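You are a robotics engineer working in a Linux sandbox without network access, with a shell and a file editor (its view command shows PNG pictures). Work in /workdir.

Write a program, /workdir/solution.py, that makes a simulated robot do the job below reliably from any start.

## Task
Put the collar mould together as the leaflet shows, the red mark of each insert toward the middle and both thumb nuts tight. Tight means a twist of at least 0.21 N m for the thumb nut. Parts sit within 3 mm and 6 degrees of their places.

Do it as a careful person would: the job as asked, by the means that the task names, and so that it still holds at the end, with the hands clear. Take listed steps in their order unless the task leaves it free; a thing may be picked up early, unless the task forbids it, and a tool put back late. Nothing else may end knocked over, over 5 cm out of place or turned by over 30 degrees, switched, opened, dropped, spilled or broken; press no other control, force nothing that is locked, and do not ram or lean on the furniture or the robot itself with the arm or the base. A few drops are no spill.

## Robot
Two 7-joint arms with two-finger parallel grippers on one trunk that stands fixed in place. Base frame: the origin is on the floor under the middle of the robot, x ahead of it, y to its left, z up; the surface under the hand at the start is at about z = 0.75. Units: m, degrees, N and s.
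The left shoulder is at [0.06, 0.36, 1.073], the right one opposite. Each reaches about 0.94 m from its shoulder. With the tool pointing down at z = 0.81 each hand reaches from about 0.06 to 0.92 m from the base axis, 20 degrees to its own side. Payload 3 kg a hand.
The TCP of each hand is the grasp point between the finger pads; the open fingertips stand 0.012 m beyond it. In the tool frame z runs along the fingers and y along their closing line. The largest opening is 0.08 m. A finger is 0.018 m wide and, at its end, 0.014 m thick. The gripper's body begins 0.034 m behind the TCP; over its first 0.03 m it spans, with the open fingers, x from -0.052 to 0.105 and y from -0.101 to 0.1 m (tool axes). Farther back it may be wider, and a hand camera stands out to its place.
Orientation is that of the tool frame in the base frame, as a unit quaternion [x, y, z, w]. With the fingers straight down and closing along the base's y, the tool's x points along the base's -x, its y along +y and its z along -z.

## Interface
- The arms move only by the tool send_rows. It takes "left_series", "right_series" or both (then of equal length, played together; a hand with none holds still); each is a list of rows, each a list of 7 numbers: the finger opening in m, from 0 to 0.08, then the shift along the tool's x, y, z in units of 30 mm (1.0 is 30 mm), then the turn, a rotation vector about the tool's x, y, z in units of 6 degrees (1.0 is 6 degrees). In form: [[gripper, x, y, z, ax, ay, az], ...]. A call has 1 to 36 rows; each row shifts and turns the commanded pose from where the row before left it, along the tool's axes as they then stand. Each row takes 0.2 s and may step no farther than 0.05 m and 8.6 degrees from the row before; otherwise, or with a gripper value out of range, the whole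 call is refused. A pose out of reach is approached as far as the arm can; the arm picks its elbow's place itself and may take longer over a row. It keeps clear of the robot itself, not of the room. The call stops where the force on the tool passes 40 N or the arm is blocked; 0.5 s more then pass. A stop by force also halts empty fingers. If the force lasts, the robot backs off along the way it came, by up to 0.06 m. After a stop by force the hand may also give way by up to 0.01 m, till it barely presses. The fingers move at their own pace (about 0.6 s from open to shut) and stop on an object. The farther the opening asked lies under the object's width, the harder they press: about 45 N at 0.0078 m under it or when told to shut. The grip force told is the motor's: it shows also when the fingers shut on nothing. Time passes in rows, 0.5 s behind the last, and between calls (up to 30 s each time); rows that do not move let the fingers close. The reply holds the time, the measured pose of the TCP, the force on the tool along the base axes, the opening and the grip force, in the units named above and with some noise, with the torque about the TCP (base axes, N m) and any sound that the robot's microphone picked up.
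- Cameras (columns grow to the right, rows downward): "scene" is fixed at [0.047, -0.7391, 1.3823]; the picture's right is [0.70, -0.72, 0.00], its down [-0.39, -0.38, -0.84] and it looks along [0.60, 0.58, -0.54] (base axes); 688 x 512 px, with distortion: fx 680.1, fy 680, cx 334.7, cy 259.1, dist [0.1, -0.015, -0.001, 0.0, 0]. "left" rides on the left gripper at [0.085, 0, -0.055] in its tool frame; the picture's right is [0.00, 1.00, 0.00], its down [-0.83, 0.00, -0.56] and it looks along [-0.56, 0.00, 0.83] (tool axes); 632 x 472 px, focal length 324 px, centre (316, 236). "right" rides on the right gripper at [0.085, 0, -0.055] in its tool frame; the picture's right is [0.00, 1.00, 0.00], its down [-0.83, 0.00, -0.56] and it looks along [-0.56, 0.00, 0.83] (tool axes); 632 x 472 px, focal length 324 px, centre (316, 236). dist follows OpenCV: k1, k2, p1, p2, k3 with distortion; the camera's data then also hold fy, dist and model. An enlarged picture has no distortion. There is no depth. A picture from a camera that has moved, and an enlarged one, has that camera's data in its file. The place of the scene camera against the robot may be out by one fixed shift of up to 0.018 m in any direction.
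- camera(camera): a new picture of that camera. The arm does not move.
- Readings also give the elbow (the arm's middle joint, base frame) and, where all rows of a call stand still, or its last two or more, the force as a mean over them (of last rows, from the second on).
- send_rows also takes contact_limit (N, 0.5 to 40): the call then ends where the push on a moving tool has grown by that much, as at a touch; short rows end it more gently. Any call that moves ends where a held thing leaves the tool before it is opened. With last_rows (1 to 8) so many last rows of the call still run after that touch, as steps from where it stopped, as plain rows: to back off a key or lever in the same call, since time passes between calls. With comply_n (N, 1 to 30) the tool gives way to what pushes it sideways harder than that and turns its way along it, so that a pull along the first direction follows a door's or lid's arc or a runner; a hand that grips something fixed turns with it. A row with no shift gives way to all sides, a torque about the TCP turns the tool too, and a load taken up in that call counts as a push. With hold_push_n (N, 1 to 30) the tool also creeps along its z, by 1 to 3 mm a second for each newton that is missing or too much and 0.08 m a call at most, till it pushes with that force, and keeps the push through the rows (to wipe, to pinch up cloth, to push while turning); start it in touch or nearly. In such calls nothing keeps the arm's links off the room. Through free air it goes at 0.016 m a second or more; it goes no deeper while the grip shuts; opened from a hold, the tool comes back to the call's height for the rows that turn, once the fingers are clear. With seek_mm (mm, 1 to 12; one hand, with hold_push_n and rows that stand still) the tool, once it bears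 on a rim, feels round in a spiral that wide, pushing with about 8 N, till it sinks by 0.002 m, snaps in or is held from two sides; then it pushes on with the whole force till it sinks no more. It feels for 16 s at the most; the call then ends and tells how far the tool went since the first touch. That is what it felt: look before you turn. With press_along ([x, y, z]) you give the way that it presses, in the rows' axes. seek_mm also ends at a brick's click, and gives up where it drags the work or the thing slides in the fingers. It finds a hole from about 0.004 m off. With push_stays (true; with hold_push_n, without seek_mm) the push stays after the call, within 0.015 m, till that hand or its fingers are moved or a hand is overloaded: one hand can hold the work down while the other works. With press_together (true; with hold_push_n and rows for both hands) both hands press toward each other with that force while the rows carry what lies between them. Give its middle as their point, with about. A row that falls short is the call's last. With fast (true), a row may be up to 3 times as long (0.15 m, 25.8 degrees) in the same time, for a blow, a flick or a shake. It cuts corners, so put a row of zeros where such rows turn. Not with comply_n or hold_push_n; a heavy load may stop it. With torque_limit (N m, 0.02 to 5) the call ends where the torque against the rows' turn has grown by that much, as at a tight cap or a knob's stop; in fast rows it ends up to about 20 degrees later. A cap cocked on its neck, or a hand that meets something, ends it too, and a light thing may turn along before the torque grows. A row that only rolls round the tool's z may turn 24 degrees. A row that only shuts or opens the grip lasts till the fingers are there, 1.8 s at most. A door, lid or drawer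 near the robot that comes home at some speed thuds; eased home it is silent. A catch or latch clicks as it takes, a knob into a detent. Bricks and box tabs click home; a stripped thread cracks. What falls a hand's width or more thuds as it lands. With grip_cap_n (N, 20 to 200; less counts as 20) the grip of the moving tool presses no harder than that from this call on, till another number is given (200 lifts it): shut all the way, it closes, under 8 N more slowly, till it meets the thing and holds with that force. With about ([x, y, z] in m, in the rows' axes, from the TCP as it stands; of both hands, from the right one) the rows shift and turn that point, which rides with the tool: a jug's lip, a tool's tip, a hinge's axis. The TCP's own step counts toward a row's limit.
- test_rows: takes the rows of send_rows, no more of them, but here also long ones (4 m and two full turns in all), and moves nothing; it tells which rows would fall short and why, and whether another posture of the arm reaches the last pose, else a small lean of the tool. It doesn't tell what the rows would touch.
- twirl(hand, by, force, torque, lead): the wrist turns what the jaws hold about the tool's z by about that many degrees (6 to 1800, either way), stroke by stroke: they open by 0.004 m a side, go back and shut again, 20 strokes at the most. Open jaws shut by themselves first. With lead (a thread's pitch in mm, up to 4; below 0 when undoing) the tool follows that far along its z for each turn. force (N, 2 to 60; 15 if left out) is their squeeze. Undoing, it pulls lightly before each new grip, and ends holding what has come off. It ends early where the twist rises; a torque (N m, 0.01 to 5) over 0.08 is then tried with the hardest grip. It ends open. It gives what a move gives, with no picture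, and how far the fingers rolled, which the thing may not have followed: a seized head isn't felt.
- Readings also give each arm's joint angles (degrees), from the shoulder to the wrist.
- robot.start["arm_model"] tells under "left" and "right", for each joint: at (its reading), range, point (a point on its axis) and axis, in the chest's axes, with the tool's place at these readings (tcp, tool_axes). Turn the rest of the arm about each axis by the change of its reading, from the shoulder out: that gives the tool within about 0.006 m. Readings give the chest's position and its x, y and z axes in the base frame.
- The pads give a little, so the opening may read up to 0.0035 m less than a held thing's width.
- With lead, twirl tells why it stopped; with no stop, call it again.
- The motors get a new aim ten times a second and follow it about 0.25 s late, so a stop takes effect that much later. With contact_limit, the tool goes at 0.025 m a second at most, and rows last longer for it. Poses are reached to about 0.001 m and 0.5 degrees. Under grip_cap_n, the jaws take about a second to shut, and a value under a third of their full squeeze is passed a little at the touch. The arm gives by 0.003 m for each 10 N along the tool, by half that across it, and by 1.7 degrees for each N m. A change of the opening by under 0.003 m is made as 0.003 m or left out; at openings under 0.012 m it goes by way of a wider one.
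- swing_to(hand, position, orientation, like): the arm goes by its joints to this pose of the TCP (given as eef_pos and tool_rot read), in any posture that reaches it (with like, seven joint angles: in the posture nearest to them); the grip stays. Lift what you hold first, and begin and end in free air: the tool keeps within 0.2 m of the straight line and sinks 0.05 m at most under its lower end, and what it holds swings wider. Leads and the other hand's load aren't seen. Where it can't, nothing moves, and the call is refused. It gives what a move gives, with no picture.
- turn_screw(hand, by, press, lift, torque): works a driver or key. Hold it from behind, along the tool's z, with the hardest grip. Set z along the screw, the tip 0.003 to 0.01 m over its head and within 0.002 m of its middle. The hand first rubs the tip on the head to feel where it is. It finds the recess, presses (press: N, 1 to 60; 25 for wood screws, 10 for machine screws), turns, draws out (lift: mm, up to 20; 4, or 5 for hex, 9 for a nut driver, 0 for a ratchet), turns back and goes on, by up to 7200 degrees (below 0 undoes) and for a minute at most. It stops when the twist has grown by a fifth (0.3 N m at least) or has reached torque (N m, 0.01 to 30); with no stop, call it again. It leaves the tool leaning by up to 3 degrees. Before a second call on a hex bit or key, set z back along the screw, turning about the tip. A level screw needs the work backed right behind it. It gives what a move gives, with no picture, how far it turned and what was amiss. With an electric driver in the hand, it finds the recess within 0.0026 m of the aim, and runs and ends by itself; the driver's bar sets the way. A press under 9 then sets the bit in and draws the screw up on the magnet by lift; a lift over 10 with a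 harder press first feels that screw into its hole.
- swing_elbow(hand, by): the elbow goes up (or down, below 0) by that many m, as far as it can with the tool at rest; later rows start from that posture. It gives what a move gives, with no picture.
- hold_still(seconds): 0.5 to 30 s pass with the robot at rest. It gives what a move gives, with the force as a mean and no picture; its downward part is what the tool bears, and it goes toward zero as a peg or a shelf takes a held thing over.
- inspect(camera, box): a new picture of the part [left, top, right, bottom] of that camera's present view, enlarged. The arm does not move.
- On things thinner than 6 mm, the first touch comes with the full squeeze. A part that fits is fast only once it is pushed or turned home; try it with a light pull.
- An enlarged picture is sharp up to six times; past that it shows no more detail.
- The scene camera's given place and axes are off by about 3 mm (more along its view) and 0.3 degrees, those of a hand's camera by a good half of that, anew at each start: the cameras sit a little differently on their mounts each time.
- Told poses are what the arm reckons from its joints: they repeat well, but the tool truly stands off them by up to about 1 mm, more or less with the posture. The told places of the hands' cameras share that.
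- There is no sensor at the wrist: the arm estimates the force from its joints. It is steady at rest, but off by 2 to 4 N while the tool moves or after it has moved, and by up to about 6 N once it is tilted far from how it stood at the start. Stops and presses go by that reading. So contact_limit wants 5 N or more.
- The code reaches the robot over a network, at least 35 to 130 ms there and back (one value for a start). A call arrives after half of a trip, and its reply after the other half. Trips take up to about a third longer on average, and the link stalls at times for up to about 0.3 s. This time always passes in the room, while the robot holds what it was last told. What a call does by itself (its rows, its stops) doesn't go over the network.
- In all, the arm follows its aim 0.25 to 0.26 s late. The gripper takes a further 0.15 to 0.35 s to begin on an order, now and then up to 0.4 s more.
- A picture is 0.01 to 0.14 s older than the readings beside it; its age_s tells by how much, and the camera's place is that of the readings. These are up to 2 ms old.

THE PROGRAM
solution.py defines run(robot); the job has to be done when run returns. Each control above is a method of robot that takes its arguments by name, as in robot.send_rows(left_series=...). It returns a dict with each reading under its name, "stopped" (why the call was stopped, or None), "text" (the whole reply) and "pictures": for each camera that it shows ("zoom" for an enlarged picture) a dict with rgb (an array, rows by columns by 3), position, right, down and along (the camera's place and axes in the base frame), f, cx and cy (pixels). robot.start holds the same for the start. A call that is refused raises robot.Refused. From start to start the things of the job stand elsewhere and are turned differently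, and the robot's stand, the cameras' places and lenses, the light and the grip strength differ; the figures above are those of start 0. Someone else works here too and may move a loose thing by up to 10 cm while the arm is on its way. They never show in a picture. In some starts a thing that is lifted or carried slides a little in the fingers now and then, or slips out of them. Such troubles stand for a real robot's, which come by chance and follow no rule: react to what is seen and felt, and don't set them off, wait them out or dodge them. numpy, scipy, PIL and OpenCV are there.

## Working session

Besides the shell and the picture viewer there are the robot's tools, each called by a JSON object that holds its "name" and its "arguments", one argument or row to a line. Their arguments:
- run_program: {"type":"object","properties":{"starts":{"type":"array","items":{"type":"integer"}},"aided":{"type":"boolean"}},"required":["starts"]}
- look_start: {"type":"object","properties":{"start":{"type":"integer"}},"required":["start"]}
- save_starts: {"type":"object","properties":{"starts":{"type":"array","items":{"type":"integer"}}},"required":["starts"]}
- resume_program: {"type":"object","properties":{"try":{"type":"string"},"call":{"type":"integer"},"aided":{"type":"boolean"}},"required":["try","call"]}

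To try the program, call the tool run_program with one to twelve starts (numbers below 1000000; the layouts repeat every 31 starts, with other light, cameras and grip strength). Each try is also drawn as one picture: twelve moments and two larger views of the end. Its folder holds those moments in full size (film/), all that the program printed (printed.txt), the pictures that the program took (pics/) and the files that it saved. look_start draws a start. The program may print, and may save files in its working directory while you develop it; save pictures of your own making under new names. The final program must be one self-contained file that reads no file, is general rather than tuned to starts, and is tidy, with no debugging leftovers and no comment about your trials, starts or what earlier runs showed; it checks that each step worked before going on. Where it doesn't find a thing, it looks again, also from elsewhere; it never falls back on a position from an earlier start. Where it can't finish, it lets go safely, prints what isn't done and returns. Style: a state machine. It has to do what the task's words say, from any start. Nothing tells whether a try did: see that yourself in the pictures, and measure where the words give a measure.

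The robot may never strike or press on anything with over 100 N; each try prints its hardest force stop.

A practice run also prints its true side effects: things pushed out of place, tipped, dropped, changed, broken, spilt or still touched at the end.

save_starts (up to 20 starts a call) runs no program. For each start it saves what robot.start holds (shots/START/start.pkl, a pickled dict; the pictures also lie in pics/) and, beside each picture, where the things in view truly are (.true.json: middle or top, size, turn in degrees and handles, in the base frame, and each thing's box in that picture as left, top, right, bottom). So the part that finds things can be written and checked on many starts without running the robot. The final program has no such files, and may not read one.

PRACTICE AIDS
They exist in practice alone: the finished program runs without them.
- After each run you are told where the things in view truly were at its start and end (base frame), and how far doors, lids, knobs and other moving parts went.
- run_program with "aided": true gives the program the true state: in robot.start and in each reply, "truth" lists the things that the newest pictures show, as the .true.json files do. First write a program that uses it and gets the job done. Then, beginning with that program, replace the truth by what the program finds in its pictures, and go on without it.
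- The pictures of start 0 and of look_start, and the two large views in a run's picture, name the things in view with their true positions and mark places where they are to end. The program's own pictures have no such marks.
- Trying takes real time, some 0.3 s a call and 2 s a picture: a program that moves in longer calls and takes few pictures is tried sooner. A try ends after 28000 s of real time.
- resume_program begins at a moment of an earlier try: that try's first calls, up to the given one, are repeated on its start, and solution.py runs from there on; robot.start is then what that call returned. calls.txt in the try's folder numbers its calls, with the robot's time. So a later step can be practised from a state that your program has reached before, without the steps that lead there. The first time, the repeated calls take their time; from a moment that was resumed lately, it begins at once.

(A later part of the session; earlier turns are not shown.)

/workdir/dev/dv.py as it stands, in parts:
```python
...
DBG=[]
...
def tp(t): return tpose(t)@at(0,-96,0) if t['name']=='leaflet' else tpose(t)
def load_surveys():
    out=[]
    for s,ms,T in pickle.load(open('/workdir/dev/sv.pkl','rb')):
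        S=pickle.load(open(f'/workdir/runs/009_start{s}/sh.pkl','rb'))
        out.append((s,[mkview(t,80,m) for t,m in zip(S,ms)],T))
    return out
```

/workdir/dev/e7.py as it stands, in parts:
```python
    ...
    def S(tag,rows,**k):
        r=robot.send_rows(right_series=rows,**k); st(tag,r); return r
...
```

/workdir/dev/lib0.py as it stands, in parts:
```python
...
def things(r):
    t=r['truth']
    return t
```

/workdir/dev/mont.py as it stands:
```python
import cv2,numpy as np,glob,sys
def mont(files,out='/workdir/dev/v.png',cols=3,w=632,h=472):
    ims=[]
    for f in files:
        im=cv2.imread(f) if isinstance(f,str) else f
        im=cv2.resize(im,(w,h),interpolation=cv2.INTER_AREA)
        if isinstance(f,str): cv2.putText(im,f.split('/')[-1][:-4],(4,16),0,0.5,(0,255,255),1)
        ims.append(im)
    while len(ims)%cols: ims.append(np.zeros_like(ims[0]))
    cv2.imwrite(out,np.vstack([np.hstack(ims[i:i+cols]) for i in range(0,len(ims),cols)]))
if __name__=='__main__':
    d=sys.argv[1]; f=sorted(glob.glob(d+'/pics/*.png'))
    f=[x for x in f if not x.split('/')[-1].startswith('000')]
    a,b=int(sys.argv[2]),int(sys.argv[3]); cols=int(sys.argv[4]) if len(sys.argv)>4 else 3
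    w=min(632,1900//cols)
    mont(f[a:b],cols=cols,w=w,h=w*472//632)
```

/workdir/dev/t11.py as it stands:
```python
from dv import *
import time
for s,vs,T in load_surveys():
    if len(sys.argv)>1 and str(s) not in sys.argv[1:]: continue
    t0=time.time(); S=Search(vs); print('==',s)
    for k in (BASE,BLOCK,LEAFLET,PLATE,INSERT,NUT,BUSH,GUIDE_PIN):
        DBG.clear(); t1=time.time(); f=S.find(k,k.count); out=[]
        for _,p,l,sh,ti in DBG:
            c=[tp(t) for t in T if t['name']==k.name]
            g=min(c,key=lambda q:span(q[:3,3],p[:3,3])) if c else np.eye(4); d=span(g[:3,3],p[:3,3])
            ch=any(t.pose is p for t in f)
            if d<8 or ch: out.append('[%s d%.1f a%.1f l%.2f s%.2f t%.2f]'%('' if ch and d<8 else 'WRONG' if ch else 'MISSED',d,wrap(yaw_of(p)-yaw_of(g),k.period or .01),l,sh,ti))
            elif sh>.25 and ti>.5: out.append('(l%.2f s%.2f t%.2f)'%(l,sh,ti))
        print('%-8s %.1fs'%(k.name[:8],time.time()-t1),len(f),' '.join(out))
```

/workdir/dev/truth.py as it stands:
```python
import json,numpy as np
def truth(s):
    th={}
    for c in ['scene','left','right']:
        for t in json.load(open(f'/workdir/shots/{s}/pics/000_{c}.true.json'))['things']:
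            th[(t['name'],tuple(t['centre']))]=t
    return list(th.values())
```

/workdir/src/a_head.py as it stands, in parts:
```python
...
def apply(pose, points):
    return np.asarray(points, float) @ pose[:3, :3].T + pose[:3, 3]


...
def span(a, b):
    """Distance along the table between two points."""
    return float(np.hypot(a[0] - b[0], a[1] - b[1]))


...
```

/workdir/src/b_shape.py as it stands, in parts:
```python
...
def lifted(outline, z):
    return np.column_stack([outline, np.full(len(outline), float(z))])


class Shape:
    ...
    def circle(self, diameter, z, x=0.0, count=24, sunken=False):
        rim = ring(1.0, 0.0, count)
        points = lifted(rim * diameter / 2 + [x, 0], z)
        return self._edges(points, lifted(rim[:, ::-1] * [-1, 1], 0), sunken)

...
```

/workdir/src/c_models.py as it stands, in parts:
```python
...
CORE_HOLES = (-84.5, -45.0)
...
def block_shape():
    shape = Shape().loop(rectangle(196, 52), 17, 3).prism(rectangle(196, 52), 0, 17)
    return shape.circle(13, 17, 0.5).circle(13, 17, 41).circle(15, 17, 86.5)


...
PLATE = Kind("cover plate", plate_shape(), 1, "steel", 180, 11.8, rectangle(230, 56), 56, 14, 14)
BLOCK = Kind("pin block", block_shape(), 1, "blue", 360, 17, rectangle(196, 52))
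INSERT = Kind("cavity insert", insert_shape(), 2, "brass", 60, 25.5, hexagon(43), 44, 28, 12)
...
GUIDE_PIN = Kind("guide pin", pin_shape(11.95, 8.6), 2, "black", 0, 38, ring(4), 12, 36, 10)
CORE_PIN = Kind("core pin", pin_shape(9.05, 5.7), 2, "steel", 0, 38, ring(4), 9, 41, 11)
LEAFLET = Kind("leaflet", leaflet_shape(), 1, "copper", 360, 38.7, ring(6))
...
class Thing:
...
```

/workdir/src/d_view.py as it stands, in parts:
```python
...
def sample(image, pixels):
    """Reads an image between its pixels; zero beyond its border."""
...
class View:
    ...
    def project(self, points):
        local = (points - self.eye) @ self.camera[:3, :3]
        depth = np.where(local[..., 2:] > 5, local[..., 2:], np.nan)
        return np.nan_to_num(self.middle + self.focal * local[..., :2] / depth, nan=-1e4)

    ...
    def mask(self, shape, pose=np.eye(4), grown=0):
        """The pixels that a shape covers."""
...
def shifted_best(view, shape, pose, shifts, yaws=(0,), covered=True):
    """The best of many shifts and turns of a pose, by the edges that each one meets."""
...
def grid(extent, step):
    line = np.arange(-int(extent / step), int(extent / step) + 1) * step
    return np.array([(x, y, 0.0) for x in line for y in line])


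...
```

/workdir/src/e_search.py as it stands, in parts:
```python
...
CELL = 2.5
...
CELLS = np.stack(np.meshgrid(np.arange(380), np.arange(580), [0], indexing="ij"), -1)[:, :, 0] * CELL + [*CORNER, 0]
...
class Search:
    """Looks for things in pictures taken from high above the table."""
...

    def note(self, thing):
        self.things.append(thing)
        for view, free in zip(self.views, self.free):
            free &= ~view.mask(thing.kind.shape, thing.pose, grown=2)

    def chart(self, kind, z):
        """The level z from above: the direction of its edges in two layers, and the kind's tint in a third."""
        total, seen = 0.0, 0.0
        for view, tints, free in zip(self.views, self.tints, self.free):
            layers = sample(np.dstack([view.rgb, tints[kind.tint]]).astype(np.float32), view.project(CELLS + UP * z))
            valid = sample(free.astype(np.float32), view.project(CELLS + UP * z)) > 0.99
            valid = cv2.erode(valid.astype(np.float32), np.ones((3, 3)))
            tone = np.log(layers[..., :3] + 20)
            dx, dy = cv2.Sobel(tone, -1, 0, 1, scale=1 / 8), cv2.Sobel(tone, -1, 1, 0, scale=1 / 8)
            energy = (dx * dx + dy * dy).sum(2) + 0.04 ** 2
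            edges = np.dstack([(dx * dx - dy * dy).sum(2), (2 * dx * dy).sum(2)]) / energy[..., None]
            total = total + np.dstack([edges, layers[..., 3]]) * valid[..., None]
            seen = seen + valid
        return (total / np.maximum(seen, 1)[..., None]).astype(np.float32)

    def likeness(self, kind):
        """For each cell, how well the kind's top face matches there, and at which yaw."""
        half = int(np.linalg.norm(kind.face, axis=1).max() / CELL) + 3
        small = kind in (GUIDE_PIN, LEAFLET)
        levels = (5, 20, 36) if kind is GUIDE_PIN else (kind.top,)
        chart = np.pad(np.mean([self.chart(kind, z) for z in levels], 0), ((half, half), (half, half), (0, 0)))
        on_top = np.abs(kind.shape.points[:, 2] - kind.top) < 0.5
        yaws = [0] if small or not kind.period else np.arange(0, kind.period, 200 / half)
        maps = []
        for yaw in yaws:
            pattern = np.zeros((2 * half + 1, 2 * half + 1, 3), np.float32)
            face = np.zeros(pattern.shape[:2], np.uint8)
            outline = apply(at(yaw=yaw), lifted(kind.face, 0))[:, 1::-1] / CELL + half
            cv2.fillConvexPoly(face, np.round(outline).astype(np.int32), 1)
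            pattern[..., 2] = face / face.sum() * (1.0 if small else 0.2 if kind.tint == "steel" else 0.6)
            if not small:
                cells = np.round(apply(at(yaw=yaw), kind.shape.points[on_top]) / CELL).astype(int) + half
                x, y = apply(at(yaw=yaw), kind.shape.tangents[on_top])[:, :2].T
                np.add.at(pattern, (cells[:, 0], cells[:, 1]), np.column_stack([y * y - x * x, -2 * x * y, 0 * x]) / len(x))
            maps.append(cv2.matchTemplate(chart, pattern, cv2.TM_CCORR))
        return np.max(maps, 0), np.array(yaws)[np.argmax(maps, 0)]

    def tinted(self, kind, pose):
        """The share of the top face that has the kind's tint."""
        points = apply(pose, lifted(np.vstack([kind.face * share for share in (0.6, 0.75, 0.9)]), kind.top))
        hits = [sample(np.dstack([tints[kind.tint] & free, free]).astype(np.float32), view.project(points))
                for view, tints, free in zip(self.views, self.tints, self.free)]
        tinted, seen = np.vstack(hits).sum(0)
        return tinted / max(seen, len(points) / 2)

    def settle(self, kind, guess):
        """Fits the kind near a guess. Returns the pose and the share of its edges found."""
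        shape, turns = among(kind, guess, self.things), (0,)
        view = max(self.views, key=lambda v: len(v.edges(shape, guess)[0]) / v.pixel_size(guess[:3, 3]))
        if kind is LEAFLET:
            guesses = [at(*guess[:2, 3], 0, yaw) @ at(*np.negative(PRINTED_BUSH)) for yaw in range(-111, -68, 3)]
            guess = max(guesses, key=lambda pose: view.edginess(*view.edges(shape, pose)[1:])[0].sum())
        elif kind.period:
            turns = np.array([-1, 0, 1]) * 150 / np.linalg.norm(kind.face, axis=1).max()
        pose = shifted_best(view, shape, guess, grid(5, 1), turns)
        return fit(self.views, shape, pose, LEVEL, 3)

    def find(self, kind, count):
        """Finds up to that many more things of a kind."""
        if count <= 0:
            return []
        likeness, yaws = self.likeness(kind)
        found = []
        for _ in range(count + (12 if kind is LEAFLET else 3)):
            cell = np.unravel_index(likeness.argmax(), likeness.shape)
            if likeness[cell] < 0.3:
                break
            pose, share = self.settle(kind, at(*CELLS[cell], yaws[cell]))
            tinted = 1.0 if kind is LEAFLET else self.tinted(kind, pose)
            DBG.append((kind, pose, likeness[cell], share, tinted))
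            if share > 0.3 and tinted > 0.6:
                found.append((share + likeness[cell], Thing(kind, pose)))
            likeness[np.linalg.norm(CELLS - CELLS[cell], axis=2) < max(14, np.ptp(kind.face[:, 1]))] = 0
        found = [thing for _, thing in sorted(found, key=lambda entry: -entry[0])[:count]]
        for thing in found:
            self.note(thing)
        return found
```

View /workdir/dev/v.png

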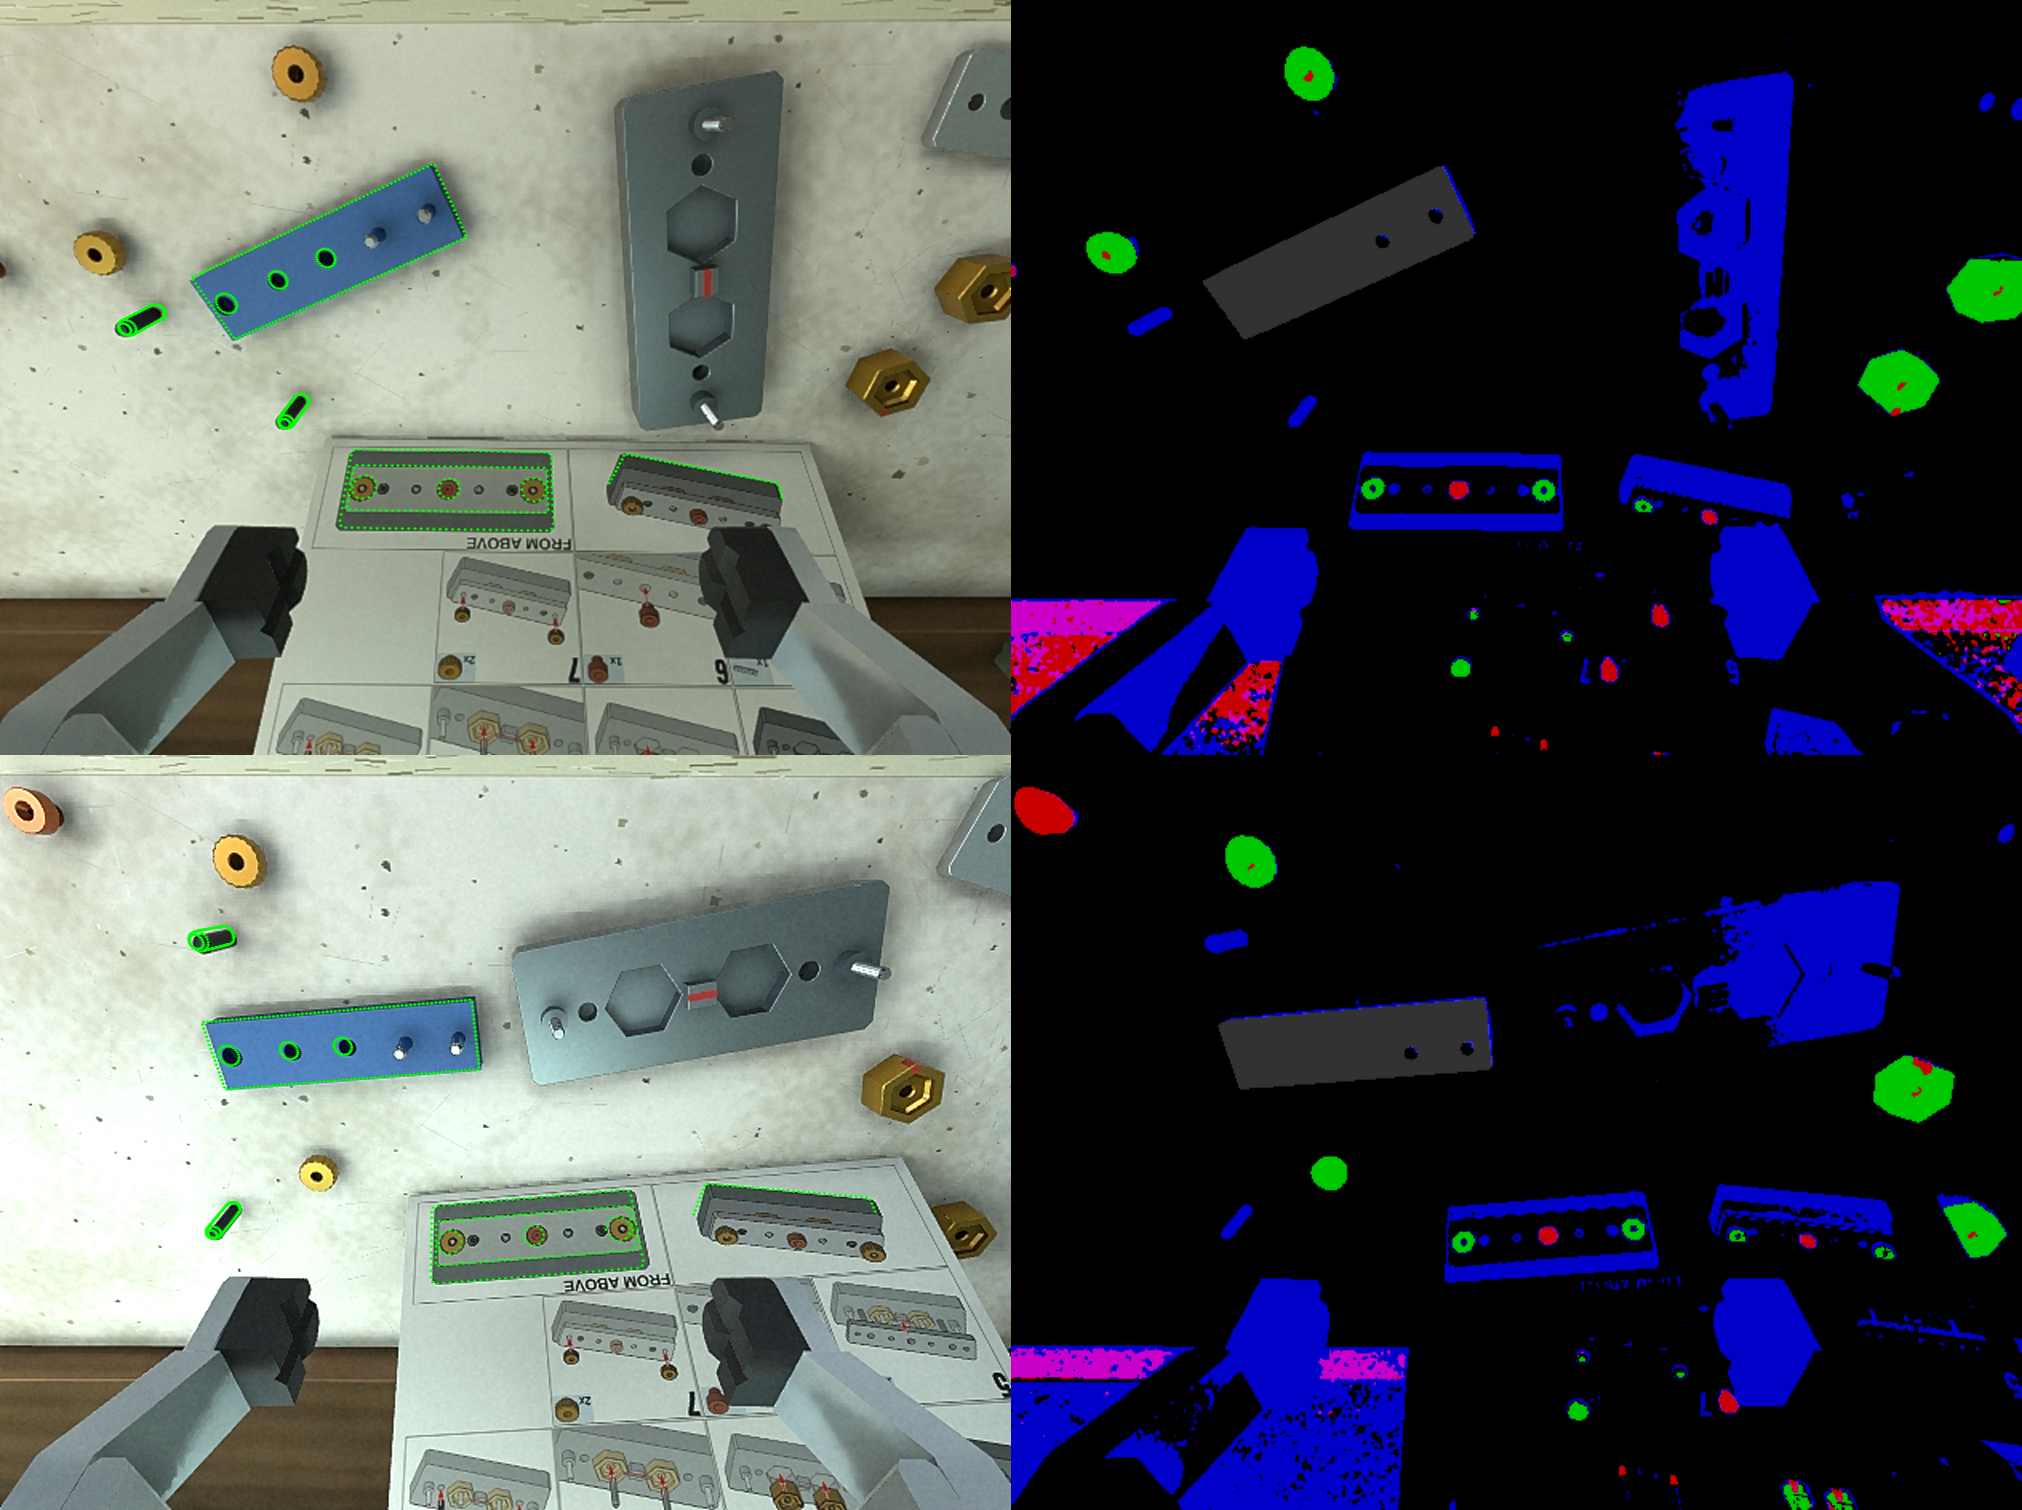

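```bash
cd /workdir; python - <<'E'
s=open('src/e_search.py').read()
old=s[s.index("        half = int(np.linalg.norm(kind.face"):s.index("    def tinted(")]
new='''        radius = np.linalg.norm(kind.face, axis=1).max()
        small = radius < 10
        half = int(radius / CELL) + (6 if small else 2)
        levels = (5, 20, 36) if kind is GUIDE_PIN else (kind.top,)
        chart = np.pad(np.mean([self.chart(kind, z) for z in levels], 0), ((half, half), (half, half), (0, 0)))
        on_top = np.abs(kind.shape.points[:, 2] - kind.top) < 0.5
        yaws = [0] if small or not kind.period else np.arange(0, kind.period, 200 / half)
        maps = []
        for yaw in yaws:
            pattern = np.zeros((2 * half + 1, 2 * half + 1, 3), np.float32)
            face = np.zeros(pattern.shape[:2], np.uint8)
            outline = apply(at(yaw=yaw), lifted(kind.face, 0))[:, 1::-1] / CELL + half
            cv2.fillConvexPoly(face, np.round(outline).astype(np.int32), 1)
            if small:
                around = 1 - cv2.dilate(face, np.ones((7, 7), np.uint8))
                pattern[..., 2] = face / face.sum() - around / around.sum()
            else:
                pattern[..., 2] = face / face.sum() * (0.1 if kind.tint == "steel" else 0.4)
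                cells = np.round(apply(at(yaw=yaw), kind.shape.points[on_top]) / CELL).astype(int) + half
                x, y, _ = apply(at(yaw=yaw), kind.shape.tangents[on_top]).T
                normals = np.column_stack([y * y - x * x, -2 * x * y, 0 * x])
                np.add.at(pattern, (cells[:, 0], cells[:, 1]), normals / len(x))
            maps.append(cv2.matchTemplate(chart, pattern, cv2.TM_CCORR))
        return np.max(maps, 0), np.array(yaws)[np.argmax(maps, 0)]

'''
s=s.replace(old,new)
old=s[s.index("    def find("):]
new='''    def guesses(self, kind, count):
        if kind is CORE_PIN:
            blocks = [thing for thing in self.things if thing.kind is BLOCK]
            yield from (block.pose @ at(side * x, 0, 4) for block in blocks for side in (-1, 1) for x in CORE_HOLES)
            return
        likeness, yaws = self.likeness(kind)
        for _ in range(count + (6 if kind is LEAFLET else 2)):
            cell = np.unravel_index(likeness.argmax(), likeness.shape)
            if likeness[cell] > 0.3:
                DBG.append(likeness[cell])
                yield at(*CELLS[cell], yaws[cell])
            likeness[np.linalg.norm(CELLS - CELLS[cell], axis=2) < max(20, np.ptp(kind.face[:, 1]))] = 0

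    def find(self, kind, count):
        """Finds up to that many more things of a kind."""
        found = []
        for guess in self.guesses(kind, count) if count > 0 else ():
            pose, share = self.settle(kind, guess)
            tinted = 1.0 if kind in (LEAFLET, CORE_PIN) else self.tinted(kind, pose)
            DBG.append((kind, pose, DBG.pop() if kind is not CORE_PIN else 0, share, tinted))
            if share > 0.3 and tinted > 0.6:
                found.append((share, Thing(kind, pose)))
        found = [thing for _, thing in sorted(found, key=lambda entry: -entry[0])[:count]]
        for thing in found:
            self.note(thing)
        return found
'''
s=s.replace(old,new)
s=s.replace("shifted_best(view, shape, guess, grid(5, 1), turns)","shifted_best(view, shape, guess, grid(2 if kind is CORE_PIN else 5, 1), turns)")
open('src/e_search.py','w').write(s)
s=open('src/c_models.py').read()
s=s.replace('''    return shape.circle(13, 17, 0.5).circle(13, 17, 41).circle(15, 17, 86.5)''','''    return shape.circle(13, 17)''').replace('"blue", 360,','"blue", 180,')
open('src/c_models.py','w').write(s)
E
cd dev; sed -i 's/NUT,BUSH,GUIDE_PIN/NUT,BUSH,GUIDE_PIN,CORE_PIN/' t11.py; python t11.py
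```

```text
== 31
mould ba 1.7s 1 [ d0.6 a-0.1 l0.69 s0.59 t1.00] (l0.48 s0.27 t1.00)
pin bloc 1.1s 1 [ d0.8 a0.5 l1.26 s0.71 t1.00] (l0.72 s0.43 t0.54) (l0.71 s0.46 t0.60)
leaflet  0.4s 1 [ d1.5 a0.2 l0.84 s0.67 t1.00]
cover pl 1.3s 1 [ d0.5 a0.3 l0.80 s0.85 t1.00] (l0.48 s0.29 t0.80) (l0.47 s0.45 t1.00)
cavity i 0.4s 2 [ d0.7 a-0.7 l0.98 s0.65 t0.85] [ d0.3 a-0.5 l0.96 s0.68 t0.89]
thumb nu 0.3s 2 [ d0.9 a-0.0 l1.24 s0.55 t0.98] [ d0.5 a0.0 l1.06 s0.54 t1.00]
sprue bu 0.3s 1 [ d0.8 a0.0 l1.20 s0.87 t1.00]
guide pi 0.5s 2 [ d0.4 a-0.0 l0.83 s0.67 t1.00] [ d0.6 a0.0 l0.82 s0.59 t0.97]
core pin 0.2s 2 [ d0.9 a0.0 l0.00 s0.37 t1.00] [ d2.1 a0.0 l0.00 s0.35 t1.00]
== 32
mould ba 1.6s 1 [ d0.7 a0.3 l0.76 s0.62 t1.00]
pin bloc 1.1s 1 [ d2.4 a0.2 l1.26 s0.80 t1.00] (l0.71 s0.47 t0.51)
leaflet  0.4s 1 [ d1.0 a-0.1 l0.76 s0.69 t1.00] (l0.72 s0.28 t1.00) (l0.69 s0.33 t1.00) (l0.69 s0.37 t1.00)
cover pl 1.3s 1 [ d0.9 a-0.1 l0.85 s0.75 t1.00] (l0.50 s0.34 t1.00) (l0.46 s0.36 t1.00)
cavity i 0.4s 2 [ d1.1 a-0.9 l1.07 s0.64 t0.84] [ d1.6 a1.5 l1.00 s0.70 t0.84]
thumb nu 0.3s 2 [ d1.4 a0.0 l1.23 s0.66 t1.00] [ d1.8 a0.0 l1.02 s0.53 t0.95]
sprue bu 0.3s 1 [ d1.4 a-0.0 l1.18 s0.61 t0.95]
guide pi 0.6s 2 [ d0.6 a-0.0 l0.88 s0.54 t1.00] [ d0.3 a-0.0 l0.79 s0.47 t0.91] (l0.71 s0.26 t0.84)
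core pin 0.2s 1 [MISSED d5.3 a-0.0 l0.00 s0.20 t1.00] [ d2.0 a-0.0 l0.00 s0.36 t1.00]
== 33
mould ba 1.6s 1 [ d1.5 a-0.5 l0.80 s0.62 t1.00] (l0.42 s0.26 t0.97)
pin bloc 1.0s 1 [WRONG d788.5 a89.2 l1.21 s0.81 t0.96] (l0.74 s0.50 t0.52) (l0.66 s0.61 t0.77)
leaflet  0.4s 1 [WRONG d805.9 a-90.7 l0.84 s0.67 t1.00] (l0.72 s0.31 t1.00) (l0.68 s0.28 t1.00) (l0.67 s0.29 t1.00)
cover pl 1.5s 1 [ d2.2 a-0.2 l0.89 s0.79 t1.00] (l0.54 s0.45 t0.84) (l0.53 s0.43 t1.00)
cavity i 0.4s 2 [ d3.1 a1.8 l1.03 s0.53 t0.78] [ d1.3 a0.3 l0.95 s0.52 t0.86]
thumb nu 0.3s 2 [ d0.6 a0.0 l1.15 s0.73 t0.94] [ d0.3 a-0.0 l1.09 s0.69 t0.91]
sprue bu 0.3s 1 [ d1.1 a-0.0 l1.07 s0.59 t0.96]
guide pi 0.5s 2 (l0.81 s0.39 t1.00) [ d0.9 a0.0 l0.78 s0.46 t0.81] [WRONG d446.9 a0.0 l0.76 s0.55 t0.99]
core pin 0.2s 2 [ d3.9 a-0.0 l0.00 s0.31 t1.00] [ d3.5 a-0.0 l0.00 s0.53 t1.00]
== 34
mould ba 1.6s 1 [ d1.4 a0.6 l0.80 s0.66 t1.00] (l0.47 s0.26 t1.00)
pin bloc 1.1s 1 [ d2.2 a0.0 l1.31 s0.82 t1.00] (l0.72 s0.47 t0.56)
leaflet  0.5s 1 [ d3.2 a0.2 l0.80 s0.64 t1.00]
cover pl 1.4s 1 [ d0.9 a0.2 l0.70 s0.77 t1.00] (l0.48 s0.40 t0.85) (l0.47 s0.33 t0.77)
cavity i 0.5s 2 [ d0.5 a0.1 l1.07 s0.66 t0.86] [ d1.3 a-0.1 l1.04 s0.69 t0.90]
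thumb nu 0.3s 2 [ d1.8 a0.0 l1.22 s0.89 t1.00] [ d1.5 a0.0 l1.18 s0.82 t0.99]
sprue bu 0.3s 1 [ d2.1 a0.0 l1.11 s0.64 t0.95]
guide pi 0.6s 2 [ d1.7 a-0.0 l0.86 s0.78 t0.99] [ d1.9 a-0.0 l0.79 s0.60 t0.93]
core pin 0.2s 2 [ d1.8 a0.0 l0.00 s0.42 t1.00] [ d1.8 a0.0 l0.00 s0.46 t1.00]
== 35
mould ba 1.6s 1 [ d1.6 a-0.2 l0.75 s0.58 t1.00]
pin bloc 1.1s 1 [ d1.0 a-0.5 l1.21 s0.65 t0.91] (l0.72 s0.42 t0.51)
leaflet  0.4s 1 [WRONG d766.9 a-88.8 l0.83 s0.54 t1.00]
cover pl 1.5s 1 [ d2.5 a-0.3 l0.89 s0.63 t1.00] (l0.47 s0.35 t1.00) (l0.46 s0.35 t1.00)
cavity i 0.4s 2 [ d0.6 a-1.1 l1.06 s0.50 t0.76] [ d1.0 a-0.8 l0.98 s0.62 t0.77]
thumb nu 0.3s 2 [ d0.6 a0.0 l1.07 s0.56 t0.92] [ d1.1 a-0.0 l1.07 s0.59 t0.90]
sprue bu 0.3s 1 [ d2.6 a-0.0 l0.97 s0.63 t0.93]
guide pi 0.6s 2 [ d0.8 a-0.0 l0.83 s0.50 t0.93] [ d1.5 a-0.0 l0.76 s0.49 t0.74]
core pin 0.2s 2 [ d1.9 a0.0 l0.00 s0.44 t1.00] [ d1.6 a0.0 l0.00 s0.38 t1.00]
== 36
mould ba 1.7s 1 [ d1.2 a-0.0 l0.74 s0.71 t1.00]
pin bloc 1.1s 1 [ d2.3 a0.0 l1.29 s0.93 t1.00] (l0.75 s0.68 t0.71) (l0.72 s0.55 t0.60)
leaflet  0.4s 1 [ d3.9 a-0.2 l0.80 s0.52 t1.00] (l0.70 s0.26 t1.00)
cover pl 1.4s 1 [ d0.8 a0.1 l0.71 s0.93 t1.00] (l0.49 s0.31 t1.00) (l0.48 s0.41 t1.00)
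cavity i 0.4s 2 [ d1.4 a0.9 l0.98 s0.76 t0.89] [ d1.9 a-0.8 l0.92 s0.57 t0.94]
thumb nu 0.3s 2 [ d1.6 a0.0 l1.17 s0.91 t1.00] [ d2.2 a-0.0 l1.15 s0.76 t0.93]
sprue bu 0.3s 1 [ d2.0 a0.0 l1.27 s0.89 t1.00]
guide pi 0.5s 2 [ d2.5 a0.0 l0.90 s0.87 t1.00] [ d2.3 a-0.0 l0.85 s0.84 t1.00]
core pin 0.1s 2 [ d1.5 a-0.0 l0.00 s0.53 t1.00] [ d1.6 a-0.0 l0.00 s0.66 t1.00]
== 37
mould ba 1.6s 1 [ d0.8 a-0.4 l0.82 s0.70 t1.00]
pin bloc 1.0s 1 [ d1.4 a0.1 l1.27 s0.84 t0.97] (l0.74 s0.63 t0.69) (l0.70 s0.53 t0.54)
leaflet  0.4s 1 [ d1.3 a0.0 l0.84 s0.73 t1.00]
cover pl 1.4s 1 [ d0.8 a-0.2 l0.84 s0.67 t1.00] (l0.51 s0.39 t1.00) (l0.49 s0.36 t1.00)
cavity i 0.4s 2 [ d1.0 a1.5 l1.12 s0.65 t0.90] [ d1.4 a-1.1 l1.10 s0.78 t0.88]
thumb nu 0.3s 2 [ d1.4 a-0.0 l1.24 s0.90 t1.00] [ d0.8 a-0.0 l1.17 s0.74 t0.96]
sprue bu 0.2s 1 [ d1.2 a-0.0 l1.25 s0.91 t1.00]
guide pi 0.5s 1 [ d2.3 a-0.0 l0.82 s0.56 t0.95]
core pin 0.2s 2 [ d1.0 a0.0 l0.00 s0.53 t1.00] [ d0.4 a0.0 l0.00 s0.60 t1.00]
== 38
mould ba 1.5s 1 [ d0.9 a0.1 l0.74 s0.63 t1.00]
pin bloc 1.0s 1 [ d1.2 a-0.4 l1.27 s0.79 t1.00] (l0.72 s0.53 t0.60)
leaflet  0.4s 1 [ d1.6 a-0.0 l0.87 s0.66 t1.00] (l0.74 s0.26 t1.00)
cover pl 1.3s 1 [ d1.3 a-0.0 l0.85 s0.88 t1.00] (l0.48 s0.39 t1.00) (l0.47 s0.34 t0.89)
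cavity i 0.4s 2 [ d1.2 a0.5 l0.99 s0.80 t0.83] [ d1.2 a0.1 l0.98 s0.81 t0.87]
thumb nu 0.3s 2 [ d1.1 a0.0 l1.08 s0.66 t0.85] [ d1.9 a0.0 l1.06 s0.53 t0.85]
sprue bu 0.3s 1 [ d1.0 a-0.0 l1.16 s0.64 t0.95]
guide pi 0.5s 2 [ d0.4 a-0.0 l0.85 s0.38 t0.98] [ d1.0 a-0.0 l0.82 s0.62 t0.88]
core pin 0.1s 2 [ d1.6 a-0.0 l0.00 s0.39 t1.00] [ d1.2 a-0.0 l0.00 s0.43 t1.00]
== 39
mould ba 1.6s 1 [ d0.6 a0.0 l0.73 s0.56 t1.00]
pin bloc 1.0s 1 [ d1.9 a-0.4 l1.30 s0.88 t0.97] (l0.72 s0.57 t0.54) (l0.71 s0.57 t0.60)
leaflet  0.4s 1 [ d1.4 a0.2 l0.90 s0.82 t1.00] (l0.63 s0.26 t1.00)
cover pl 1.3s 1 [ d0.2 a0.2 l0.87 s0.60 t1.00] (l0.50 s0.35 t1.00) (l0.48 s0.38 t1.00)
cavity i 0.4s 2 [ d0.9 a-0.3 l1.07 s0.65 t0.84] [ d0.1 a-0.6 l1.02 s0.53 t0.80]
thumb nu 0.3s 2 [ d1.7 a0.0 l1.22 s0.77 t0.95] [ d1.9 a0.0 l1.19 s0.77 t0.96]
sprue bu 0.3s 1 [ d1.8 a0.0 l1.17 s0.70 t0.98]
guide pi 0.5s 2 [ d1.6 a-0.0 l0.90 s0.63 t1.00] [ d2.0 a0.0 l0.87 s0.56 t1.00]
core pin 0.1s 2 [ d2.5 a-0.0 l0.00 s0.41 t1.00] [ d2.4 a-0.0 l0.00 s0.50 t1.00]
== 40
mould ba 1.5s 1 [ d1.5 a0.1 l0.70 s0.56 t1.00]
pin bloc 1.0s 1 [ d1.2 a0.2 l1.25 s0.67 t0.94] (l0.70 s0.39 t0.58)
leaflet  0.4s 1 [ d2.9 a0.3 l0.86 s0.54 t1.00] (l0.71 s0.28 t1.00)
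cover pl 1.2s 1 [ d1.9 a-0.4 l0.92 s0.81 t1.00] (l0.50 s0.34 t1.00) (l0.49 s0.48 t1.00)
cavity i 0.4s 2 [ d2.5 a0.6 l1.12 s0.75 t0.85] [ d2.5 a2.6 l1.09 s0.77 t0.74]
thumb nu 0.3s 2 [ d1.2 a0.0 l1.23 s0.69 t0.99] [ d1.0 a-0.0 l1.17 s0.78 t0.97]
sprue bu 0.2s 1 [ d1.0 a0.0 l1.15 s0.71 t0.94]
guide pi 0.5s 2 [ d0.5 a-0.0 l0.91 s0.65 t1.00] [ d1.0 a-0.0 l0.85 s0.70 t0.89]
core pin 0.1s 2 [ d0.3 a-0.0 l0.00 s0.48 t1.00] [ d0.8 a-0.0 l0.00 s0.55 t1.00]
== 41
mould ba 1.5s 1 [ d2.0 a-0.5 l0.77 s0.64 t1.00]
pin bloc 1.0s 1 [ d2.1 a0.2 l1.25 s0.73 t0.97] (l0.75 s0.56 t0.52)
leaflet  0.4s 1 [ d2.3 a-0.3 l0.80 s0.68 t1.00] (l0.73 s0.28 t1.00) (l0.71 s0.35 t1.00)
cover pl 1.3s 1 [ d1.2 a-0.2 l0.74 s0.83 t1.00] (l0.50 s0.41 t1.00) (l0.46 s0.46 t1.00)
cavity i 0.4s 2 [ d3.3 a-2.0 l1.05 s0.58 t0.92] [ d1.8 a0.5 l1.01 s0.62 t0.88]
thumb nu 0.3s 2 [ d2.3 a0.0 l1.16 s0.53 t0.93] [ d1.6 a-0.0 l1.12 s0.70 t0.92]
sprue bu 0.3s 1 [ d2.0 a-0.0 l1.21 s0.39 t0.93]
guide pi 0.5s 1 [ d2.6 a0.0 l0.83 s0.43 t0.90]
core pin 0.1s 0 [MISSED d2.6 a-0.0 l0.00 s0.23 t1.00] [MISSED d2.4 a-0.0 l0.00 s0.24 t1.00]
== 42
mould ba 1.5s 1 [ d1.3 a0.5 l0.77 s0.68 t1.00]
pin bloc 1.0s 1 [ d1.3 a-0.1 l1.29 s0.80 t1.00]
leaflet  0.4s 1 [ d0.7 a0.5 l0.87 s0.71 t1.00] (l0.66 s0.31 t1.00)
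cover pl 1.3s 1 [ d1.2 a0.5 l0.82 s0.78 t1.00] (l0.51 s0.28 t1.00) (l0.47 s0.35 t1.00)
cavity i 0.4s 2 [ d2.1 a-2.6 l1.09 s0.81 t0.86] [ d1.1 a-0.4 l1.03 s0.73 t0.85]
thumb nu 0.3s 2 [ d2.1 a0.0 l1.13 s0.74 t0.95] [ d0.9 a-0.0 l1.11 s0.74 t0.90]
sprue bu 0.2s 1 [ d0.5 a-0.0 l1.23 s0.80 t0.99]
guide pi 0.5s 2 [ d0.8 a0.0 l0.87 s0.64 t1.00] [ d1.8 a-0.0 l0.81 s0.45 t0.86]
core pin 0.1s 2 [ d0.5 a0.0 l0.00 s0.57 t1.00] [ d0.5 a0.0 l0.00 s0.59 t1.00]
```

```bash
cd /workdir; python - <<'E'
s=open('src/e_search.py').read()
old=s[s.index("    def note("):s.index("    def likeness(")]
new='''    def note(self, thing):
        self.things.append(thing)
        for view, free, tints in zip(self.views, self.free, self.tints):
            covered = view.mask(thing.kind.shape, thing.pose, grown=2)
            free &= ~(covered & ~tints["black"] if thing.kind is BLOCK else covered)

    def chart(self, kind, levels):
        """These levels from above: the direction of their edges in two layers, and the kind's tint in a third."""
        total, seen = 0.0, 0.0
        for (view, tints, free), z in itertools.product(zip(self.views, self.tints, self.free), levels):
            layers = sample(np.dstack([view.rgb, tints[kind.tint]]).astype(np.float32), view.project(CELLS + UP * z))
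            valid = sample(free.astype(np.float32), view.project(CELLS + UP * z)) > 0.9
            tone = np.log(layers[..., :3] + 20)
            dx, dy = cv2.Sobel(tone, -1, 0, 1, scale=1 / 8), cv2.Sobel(tone, -1, 1, 0, scale=1 / 8)
            energy = (dx * dx + dy * dy).sum(2) + 0.04 ** 2
            edges = np.dstack([(dx * dx - dy * dy).sum(2), (2 * dx * dy).sum(2)]) / energy[..., None]
            edges *= cv2.erode(valid.astype(np.float32), np.ones((3, 3)))[..., None]
            total, seen = total + np.dstack([edges, layers[..., 3] * valid]), seen + valid
        return (total / np.maximum(seen, len(levels))[..., None]).astype(np.float32)

'''
s=s.replace(old,new).replace("np.pad(np.mean([self.chart(kind, z) for z in levels], 0),","np.pad(self.chart(kind, levels),")
open('src/e_search.py','w').write(s)
E
cd dev; cat > t11.py <<'E'
from dv import *
import time
show=sys.argv[1].split(',')
for s,vs,T in load_surveys():
    if len(sys.argv)>2 and str(s) not in sys.argv[2:]: continue
    t0=time.time(); S=Search(vs)
    for k in (BASE,BLOCK,LEAFLET,PLATE,INSERT,NUT,BUSH,GUIDE_PIN,CORE_PIN):
        DBG.clear(); t1=time.time(); f=S.find(k,k.count); out=[]
        for _,p,l,sh,ti in DBG:
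            c=[tp(t) for t in T if t['name']==k.name]
            g=min(c,key=lambda q:span(q[:3,3],p[:3,3])) if c else p; d=span(g[:3,3],p[:3,3])
            ch=any(t.pose is p for t in f)
            if d<8 or ch: out.append('[%s d%.1f l%.2f s%.2f t%.2f]'%('' if ch and d<8 else 'WRONG%s'%p[:2,3].round() if ch else 'MISSED',d,l,sh,ti))
            elif sh>.1 and ti>.5: out.append('(l%.2f s%.2f t%.2f)'%(l,sh,ti))
        out=' '.join(out)
        if k.name[:4] in show or 'WRONG' in out or len(f)<k.count: print(s,k.name[:8],len(f),out)
E
python t11.py guid,core
```

```text
31 guide pi 2 [ d0.4 l0.83 s0.67 t1.00] [ d0.6 l0.81 s0.59 t0.97] (l0.69 s0.19 t1.00) (l0.66 s0.17 t0.66)
31 core pin 2 [ d0.9 l0.00 s0.37 t1.00] [ d2.1 l0.00 s0.35 t1.00] (l0.00 s0.13 t1.00)
32 guide pi 2 [ d0.6 l0.88 s0.54 t1.00] [ d0.3 l0.79 s0.47 t0.91] (l0.78 s0.26 t0.84) (l0.70 s0.19 t1.00)
32 core pin 1 [MISSED d5.3 l0.00 s0.20 t1.00] [ d2.0 l0.00 s0.36 t1.00] (l0.00 s0.10 t1.00)
33 guide pi 2 (l0.80 s0.31 t1.00) [ d0.9 l0.79 s0.46 t0.81] (l0.77 s0.18 t0.59) [WRONG[ 463. -729.] d448.5 l0.76 s0.49 t0.98]
33 core pin 2 [ d3.9 l0.00 s0.31 t1.00] [ d3.5 l0.00 s0.53 t1.00]
34 guide pi 2 [ d1.7 l0.86 s0.78 t0.99] [ d1.9 l0.79 s0.60 t0.93] (l0.65 s0.20 t0.51) (l0.60 s0.17 t1.00)
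34 core pin 2 [ d1.8 l0.00 s0.42 t1.00] [ d1.8 l0.00 s0.46 t1.00]
35 guide pi 2 [ d0.8 l0.82 s0.50 t0.93] (l0.78 s0.23 t0.55) [ d1.5 l0.75 s0.49 t0.74] (l0.74 s0.19 t0.57)
35 core pin 2 [ d2.1 l0.00 s0.45 t1.00] [ d1.6 l0.00 s0.38 t1.00]
36 guide pi 2 [ d2.5 l0.90 s0.87 t1.00] [ d2.3 l0.85 s0.84 t1.00] (l0.71 s0.11 t1.00) (l0.61 s0.15 t0.81)
36 core pin 2 [ d1.5 l0.00 s0.53 t1.00] [ d1.6 l0.00 s0.66 t1.00] (l0.00 s0.10 t1.00)
37 guide pi 2 [ d2.3 l0.83 s0.56 t0.95] [ d2.1 l0.66 s0.45 t0.88] (l0.62 s0.14 t0.84) (l0.62 s0.16 t0.81)
37 core pin 2 [ d1.0 l0.00 s0.53 t1.00] [ d0.4 l0.00 s0.60 t1.00]
38 guide pi 2 [ d0.4 l0.85 s0.38 t0.98] [ d1.0 l0.80 s0.62 t0.88]
38 core pin 2 [ d1.6 l0.00 s0.39 t1.00] [ d1.2 l0.00 s0.43 t1.00] (l0.00 s0.11 t1.00) (l0.00 s0.14 t1.00)
39 guide pi 2 [ d1.6 l0.89 s0.63 t1.00] [ d2.0 l0.87 s0.56 t1.00] (l0.86 s0.14 t1.00) (l0.80 s0.11 t1.00)
39 core pin 2 [ d2.5 l0.00 s0.41 t1.00] [ d2.4 l0.00 s0.50 t1.00]
40 guide pi 2 [ d0.5 l0.90 s0.65 t1.00] [ d1.0 l0.85 s0.70 t0.89] (l0.63 s0.25 t0.66)
40 core pin 2 [ d0.3 l0.00 s0.48 t1.00] [ d0.8 l0.00 s0.55 t1.00]
41 guide pi 1 (l0.86 s0.25 t1.00) [ d2.6 l0.83 s0.43 t0.90] (l0.80 s0.22 t1.00) [MISSED d2.0 l0.76 s0.22 t0.69]
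41 core pin 0 [MISSED d2.6 l0.00 s0.23 t1.00] [MISSED d2.4 l0.00 s0.24 t1.00]
42 guide pi 2 [ d0.8 l0.87 s0.64 t1.00] [ d1.8 l0.81 s0.45 t0.86] (l0.80 s0.13 t0.91) (l0.80 s0.23 t1.00)
42 core pin 2 [ d0.5 l0.00 s0.57 t1.00] [ d0.5 l0.00 s0.59 t1.00]
```

```bash
cd /workdir/dev; python - <<'E'
import pickle,numpy as np
from truth import truth
for s in range(0,31,3):
    r=pickle.load(open(f'../shots/{s}/start.pkl','rb'))
    print(s,r['chest position'],np.round(r['chest axes'][0],3),sorted({t['foot_top_z'][0] for t in truth(s)}),r['left_elbow'])
print([k for k in r]); m=r['arm_model']; print(type(m), m['left'] if len(str(m['left']))<1500 else str(m['left'])[:1500])
E
grep -h -m3 -i "fall short" -r ../runs/*/printed.txt | head -3 | cut -c1-600; grep -h -i "sound\|heard" -r ../runs/*/printed.txt | sort | uniq -c | head | cut -c1-300
```

```text
0 [-0.0001, -0.0002, 1.0729] [ 1. -0.  0.] [0.75, 0.754] [0.178, 0.3108, 1.3739]
3 [0.0001, -0.0, 1.0728] [ 1. -0.  0.] [0.75, 0.754] [0.121, 0.3241, 1.3921]
6 [-0.0002, 0.0, 1.0728] [1. 0. 0.] [0.75, 0.754] [0.1622, 0.3129, 1.38]
9 [-0.0001, 0.0001, 1.073] [ 1. -0.  0.] [0.75, 0.754] [0.0801, 0.348, 1.399]
12 [-0.0, -0.0001, 1.0728] [ 1. -0.  0.] [0.75, 0.754] [0.0081, 0.356, 1.395]
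15 [-0.0001, 0.0001, 1.0729] [ 1. -0.  0.] [0.75, 0.754] [0.0839, 0.344, 1.3981]
18 [0.0001, -0.0, 1.073] [ 1. -0.  0.] [0.75, 0.754] [0.119, 0.34, 1.394]
21 [-0.0001, 0.0, 1.0731] [1. 0. 0.] [0.75, 0.754] [0.125, 0.3471, 1.3931]
24 [0.0, 0.0002, 1.0732] [1. 0. 0.] [0.75, 0.754] [0.1672, 0.311, 1.3779]
27 [-0.0, 0.0, 1.0729] [ 1. -0.  0.] [0.75, 0.754] [0.1099, 0.3471, 1.3957]
30 [-0.0, 0.0001, 1.0729] [ 1. -0.  0.] [0.75, 0.754] [0.126, 0.313, 1.389]
['stopped', 'text', 'time', 'left_eef_pos', 'left_tool_rot', 'left_ft_force', 'left_torque', 'left_opening', 'left_grasp_force', 'left_joint angles', 'left_elbow', 'right_eef_pos', 'right_tool_rot', 'right_ft_force', 'right_torque', 'right_opening', 'right_grasp_force', 'right_joint angles', 'right_elbow', 'chest position', 'chest axes', 'pictures', 'arm_model']
<class 'dict'> {'at': [26.12, -0.3, 9.03, 130.54, 0.12, 49.83, 35.09], 'range': [[-164.0, 164.0], [-99.0, 99.0], [-164.0, 164.0], [6.0, 174.0], [-164.0, 164.0], [-33.0, 179.0], [-209.0, 119.0]], 'point': [[0.06, 0.36, 0.0], [0.06, 0.36, 0.0], [0.0585, 0.3607, 0.316], [0.1259, 0.3132, 0.3164], [0.4093, 0.1139, 0.1313], [0.4093, 0.1139, 0.1313], [0.4811, 0.0633, 0.0242]], 'axis': [[0.0, 0.0, -1.0], [0.4403, 0.8979, 0.0], [0.0048, -0.0023, -1.0], [0.5758, 0.8176, 0.0008], [-0.6244, 0.4391, 0.646], [0.5747, 0.8184, -0.0008], [0.0015, -0.0001, 1.0]], 'slides': [False, False, False, False, False, False, False], 'tcp': [0.481, 0.0634, -0.0758], 'tool_axes': [[-1.0, -0.0003, 0.0015], [-0.0003, 1.0, 0.0001], [-0.0015, 0.0001, -1.0]]}
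{'stopped': None, 'text': 'right hand would fall short: row 8, 9, 10, 11, 12, 13, 14 (row 8: the arm is stretched; short by 0.028 m and 0.0 degrees; no clear posture reaches the last pose from here)', 'right hand would fall short': 'row 8, 9, 10, 11, 12, 13, 14 (row 8: the arm is stretched; short by 0.028 m and 0.0 degrees; no clear posture reaches the last pose from here)', 'truth': [{'name': 'mould base', 'centre': [0.694, -0.025, 0.785], 'size': [0.24, 0.096, 0.07], 'yaw': -82.0, 'tilt': 0, 'foot_top_z': [0.75, 0.82]}, {'name': 'cavity insert', 'centre': [0.557, 0.062, 0.763], 'size': [0.05
```

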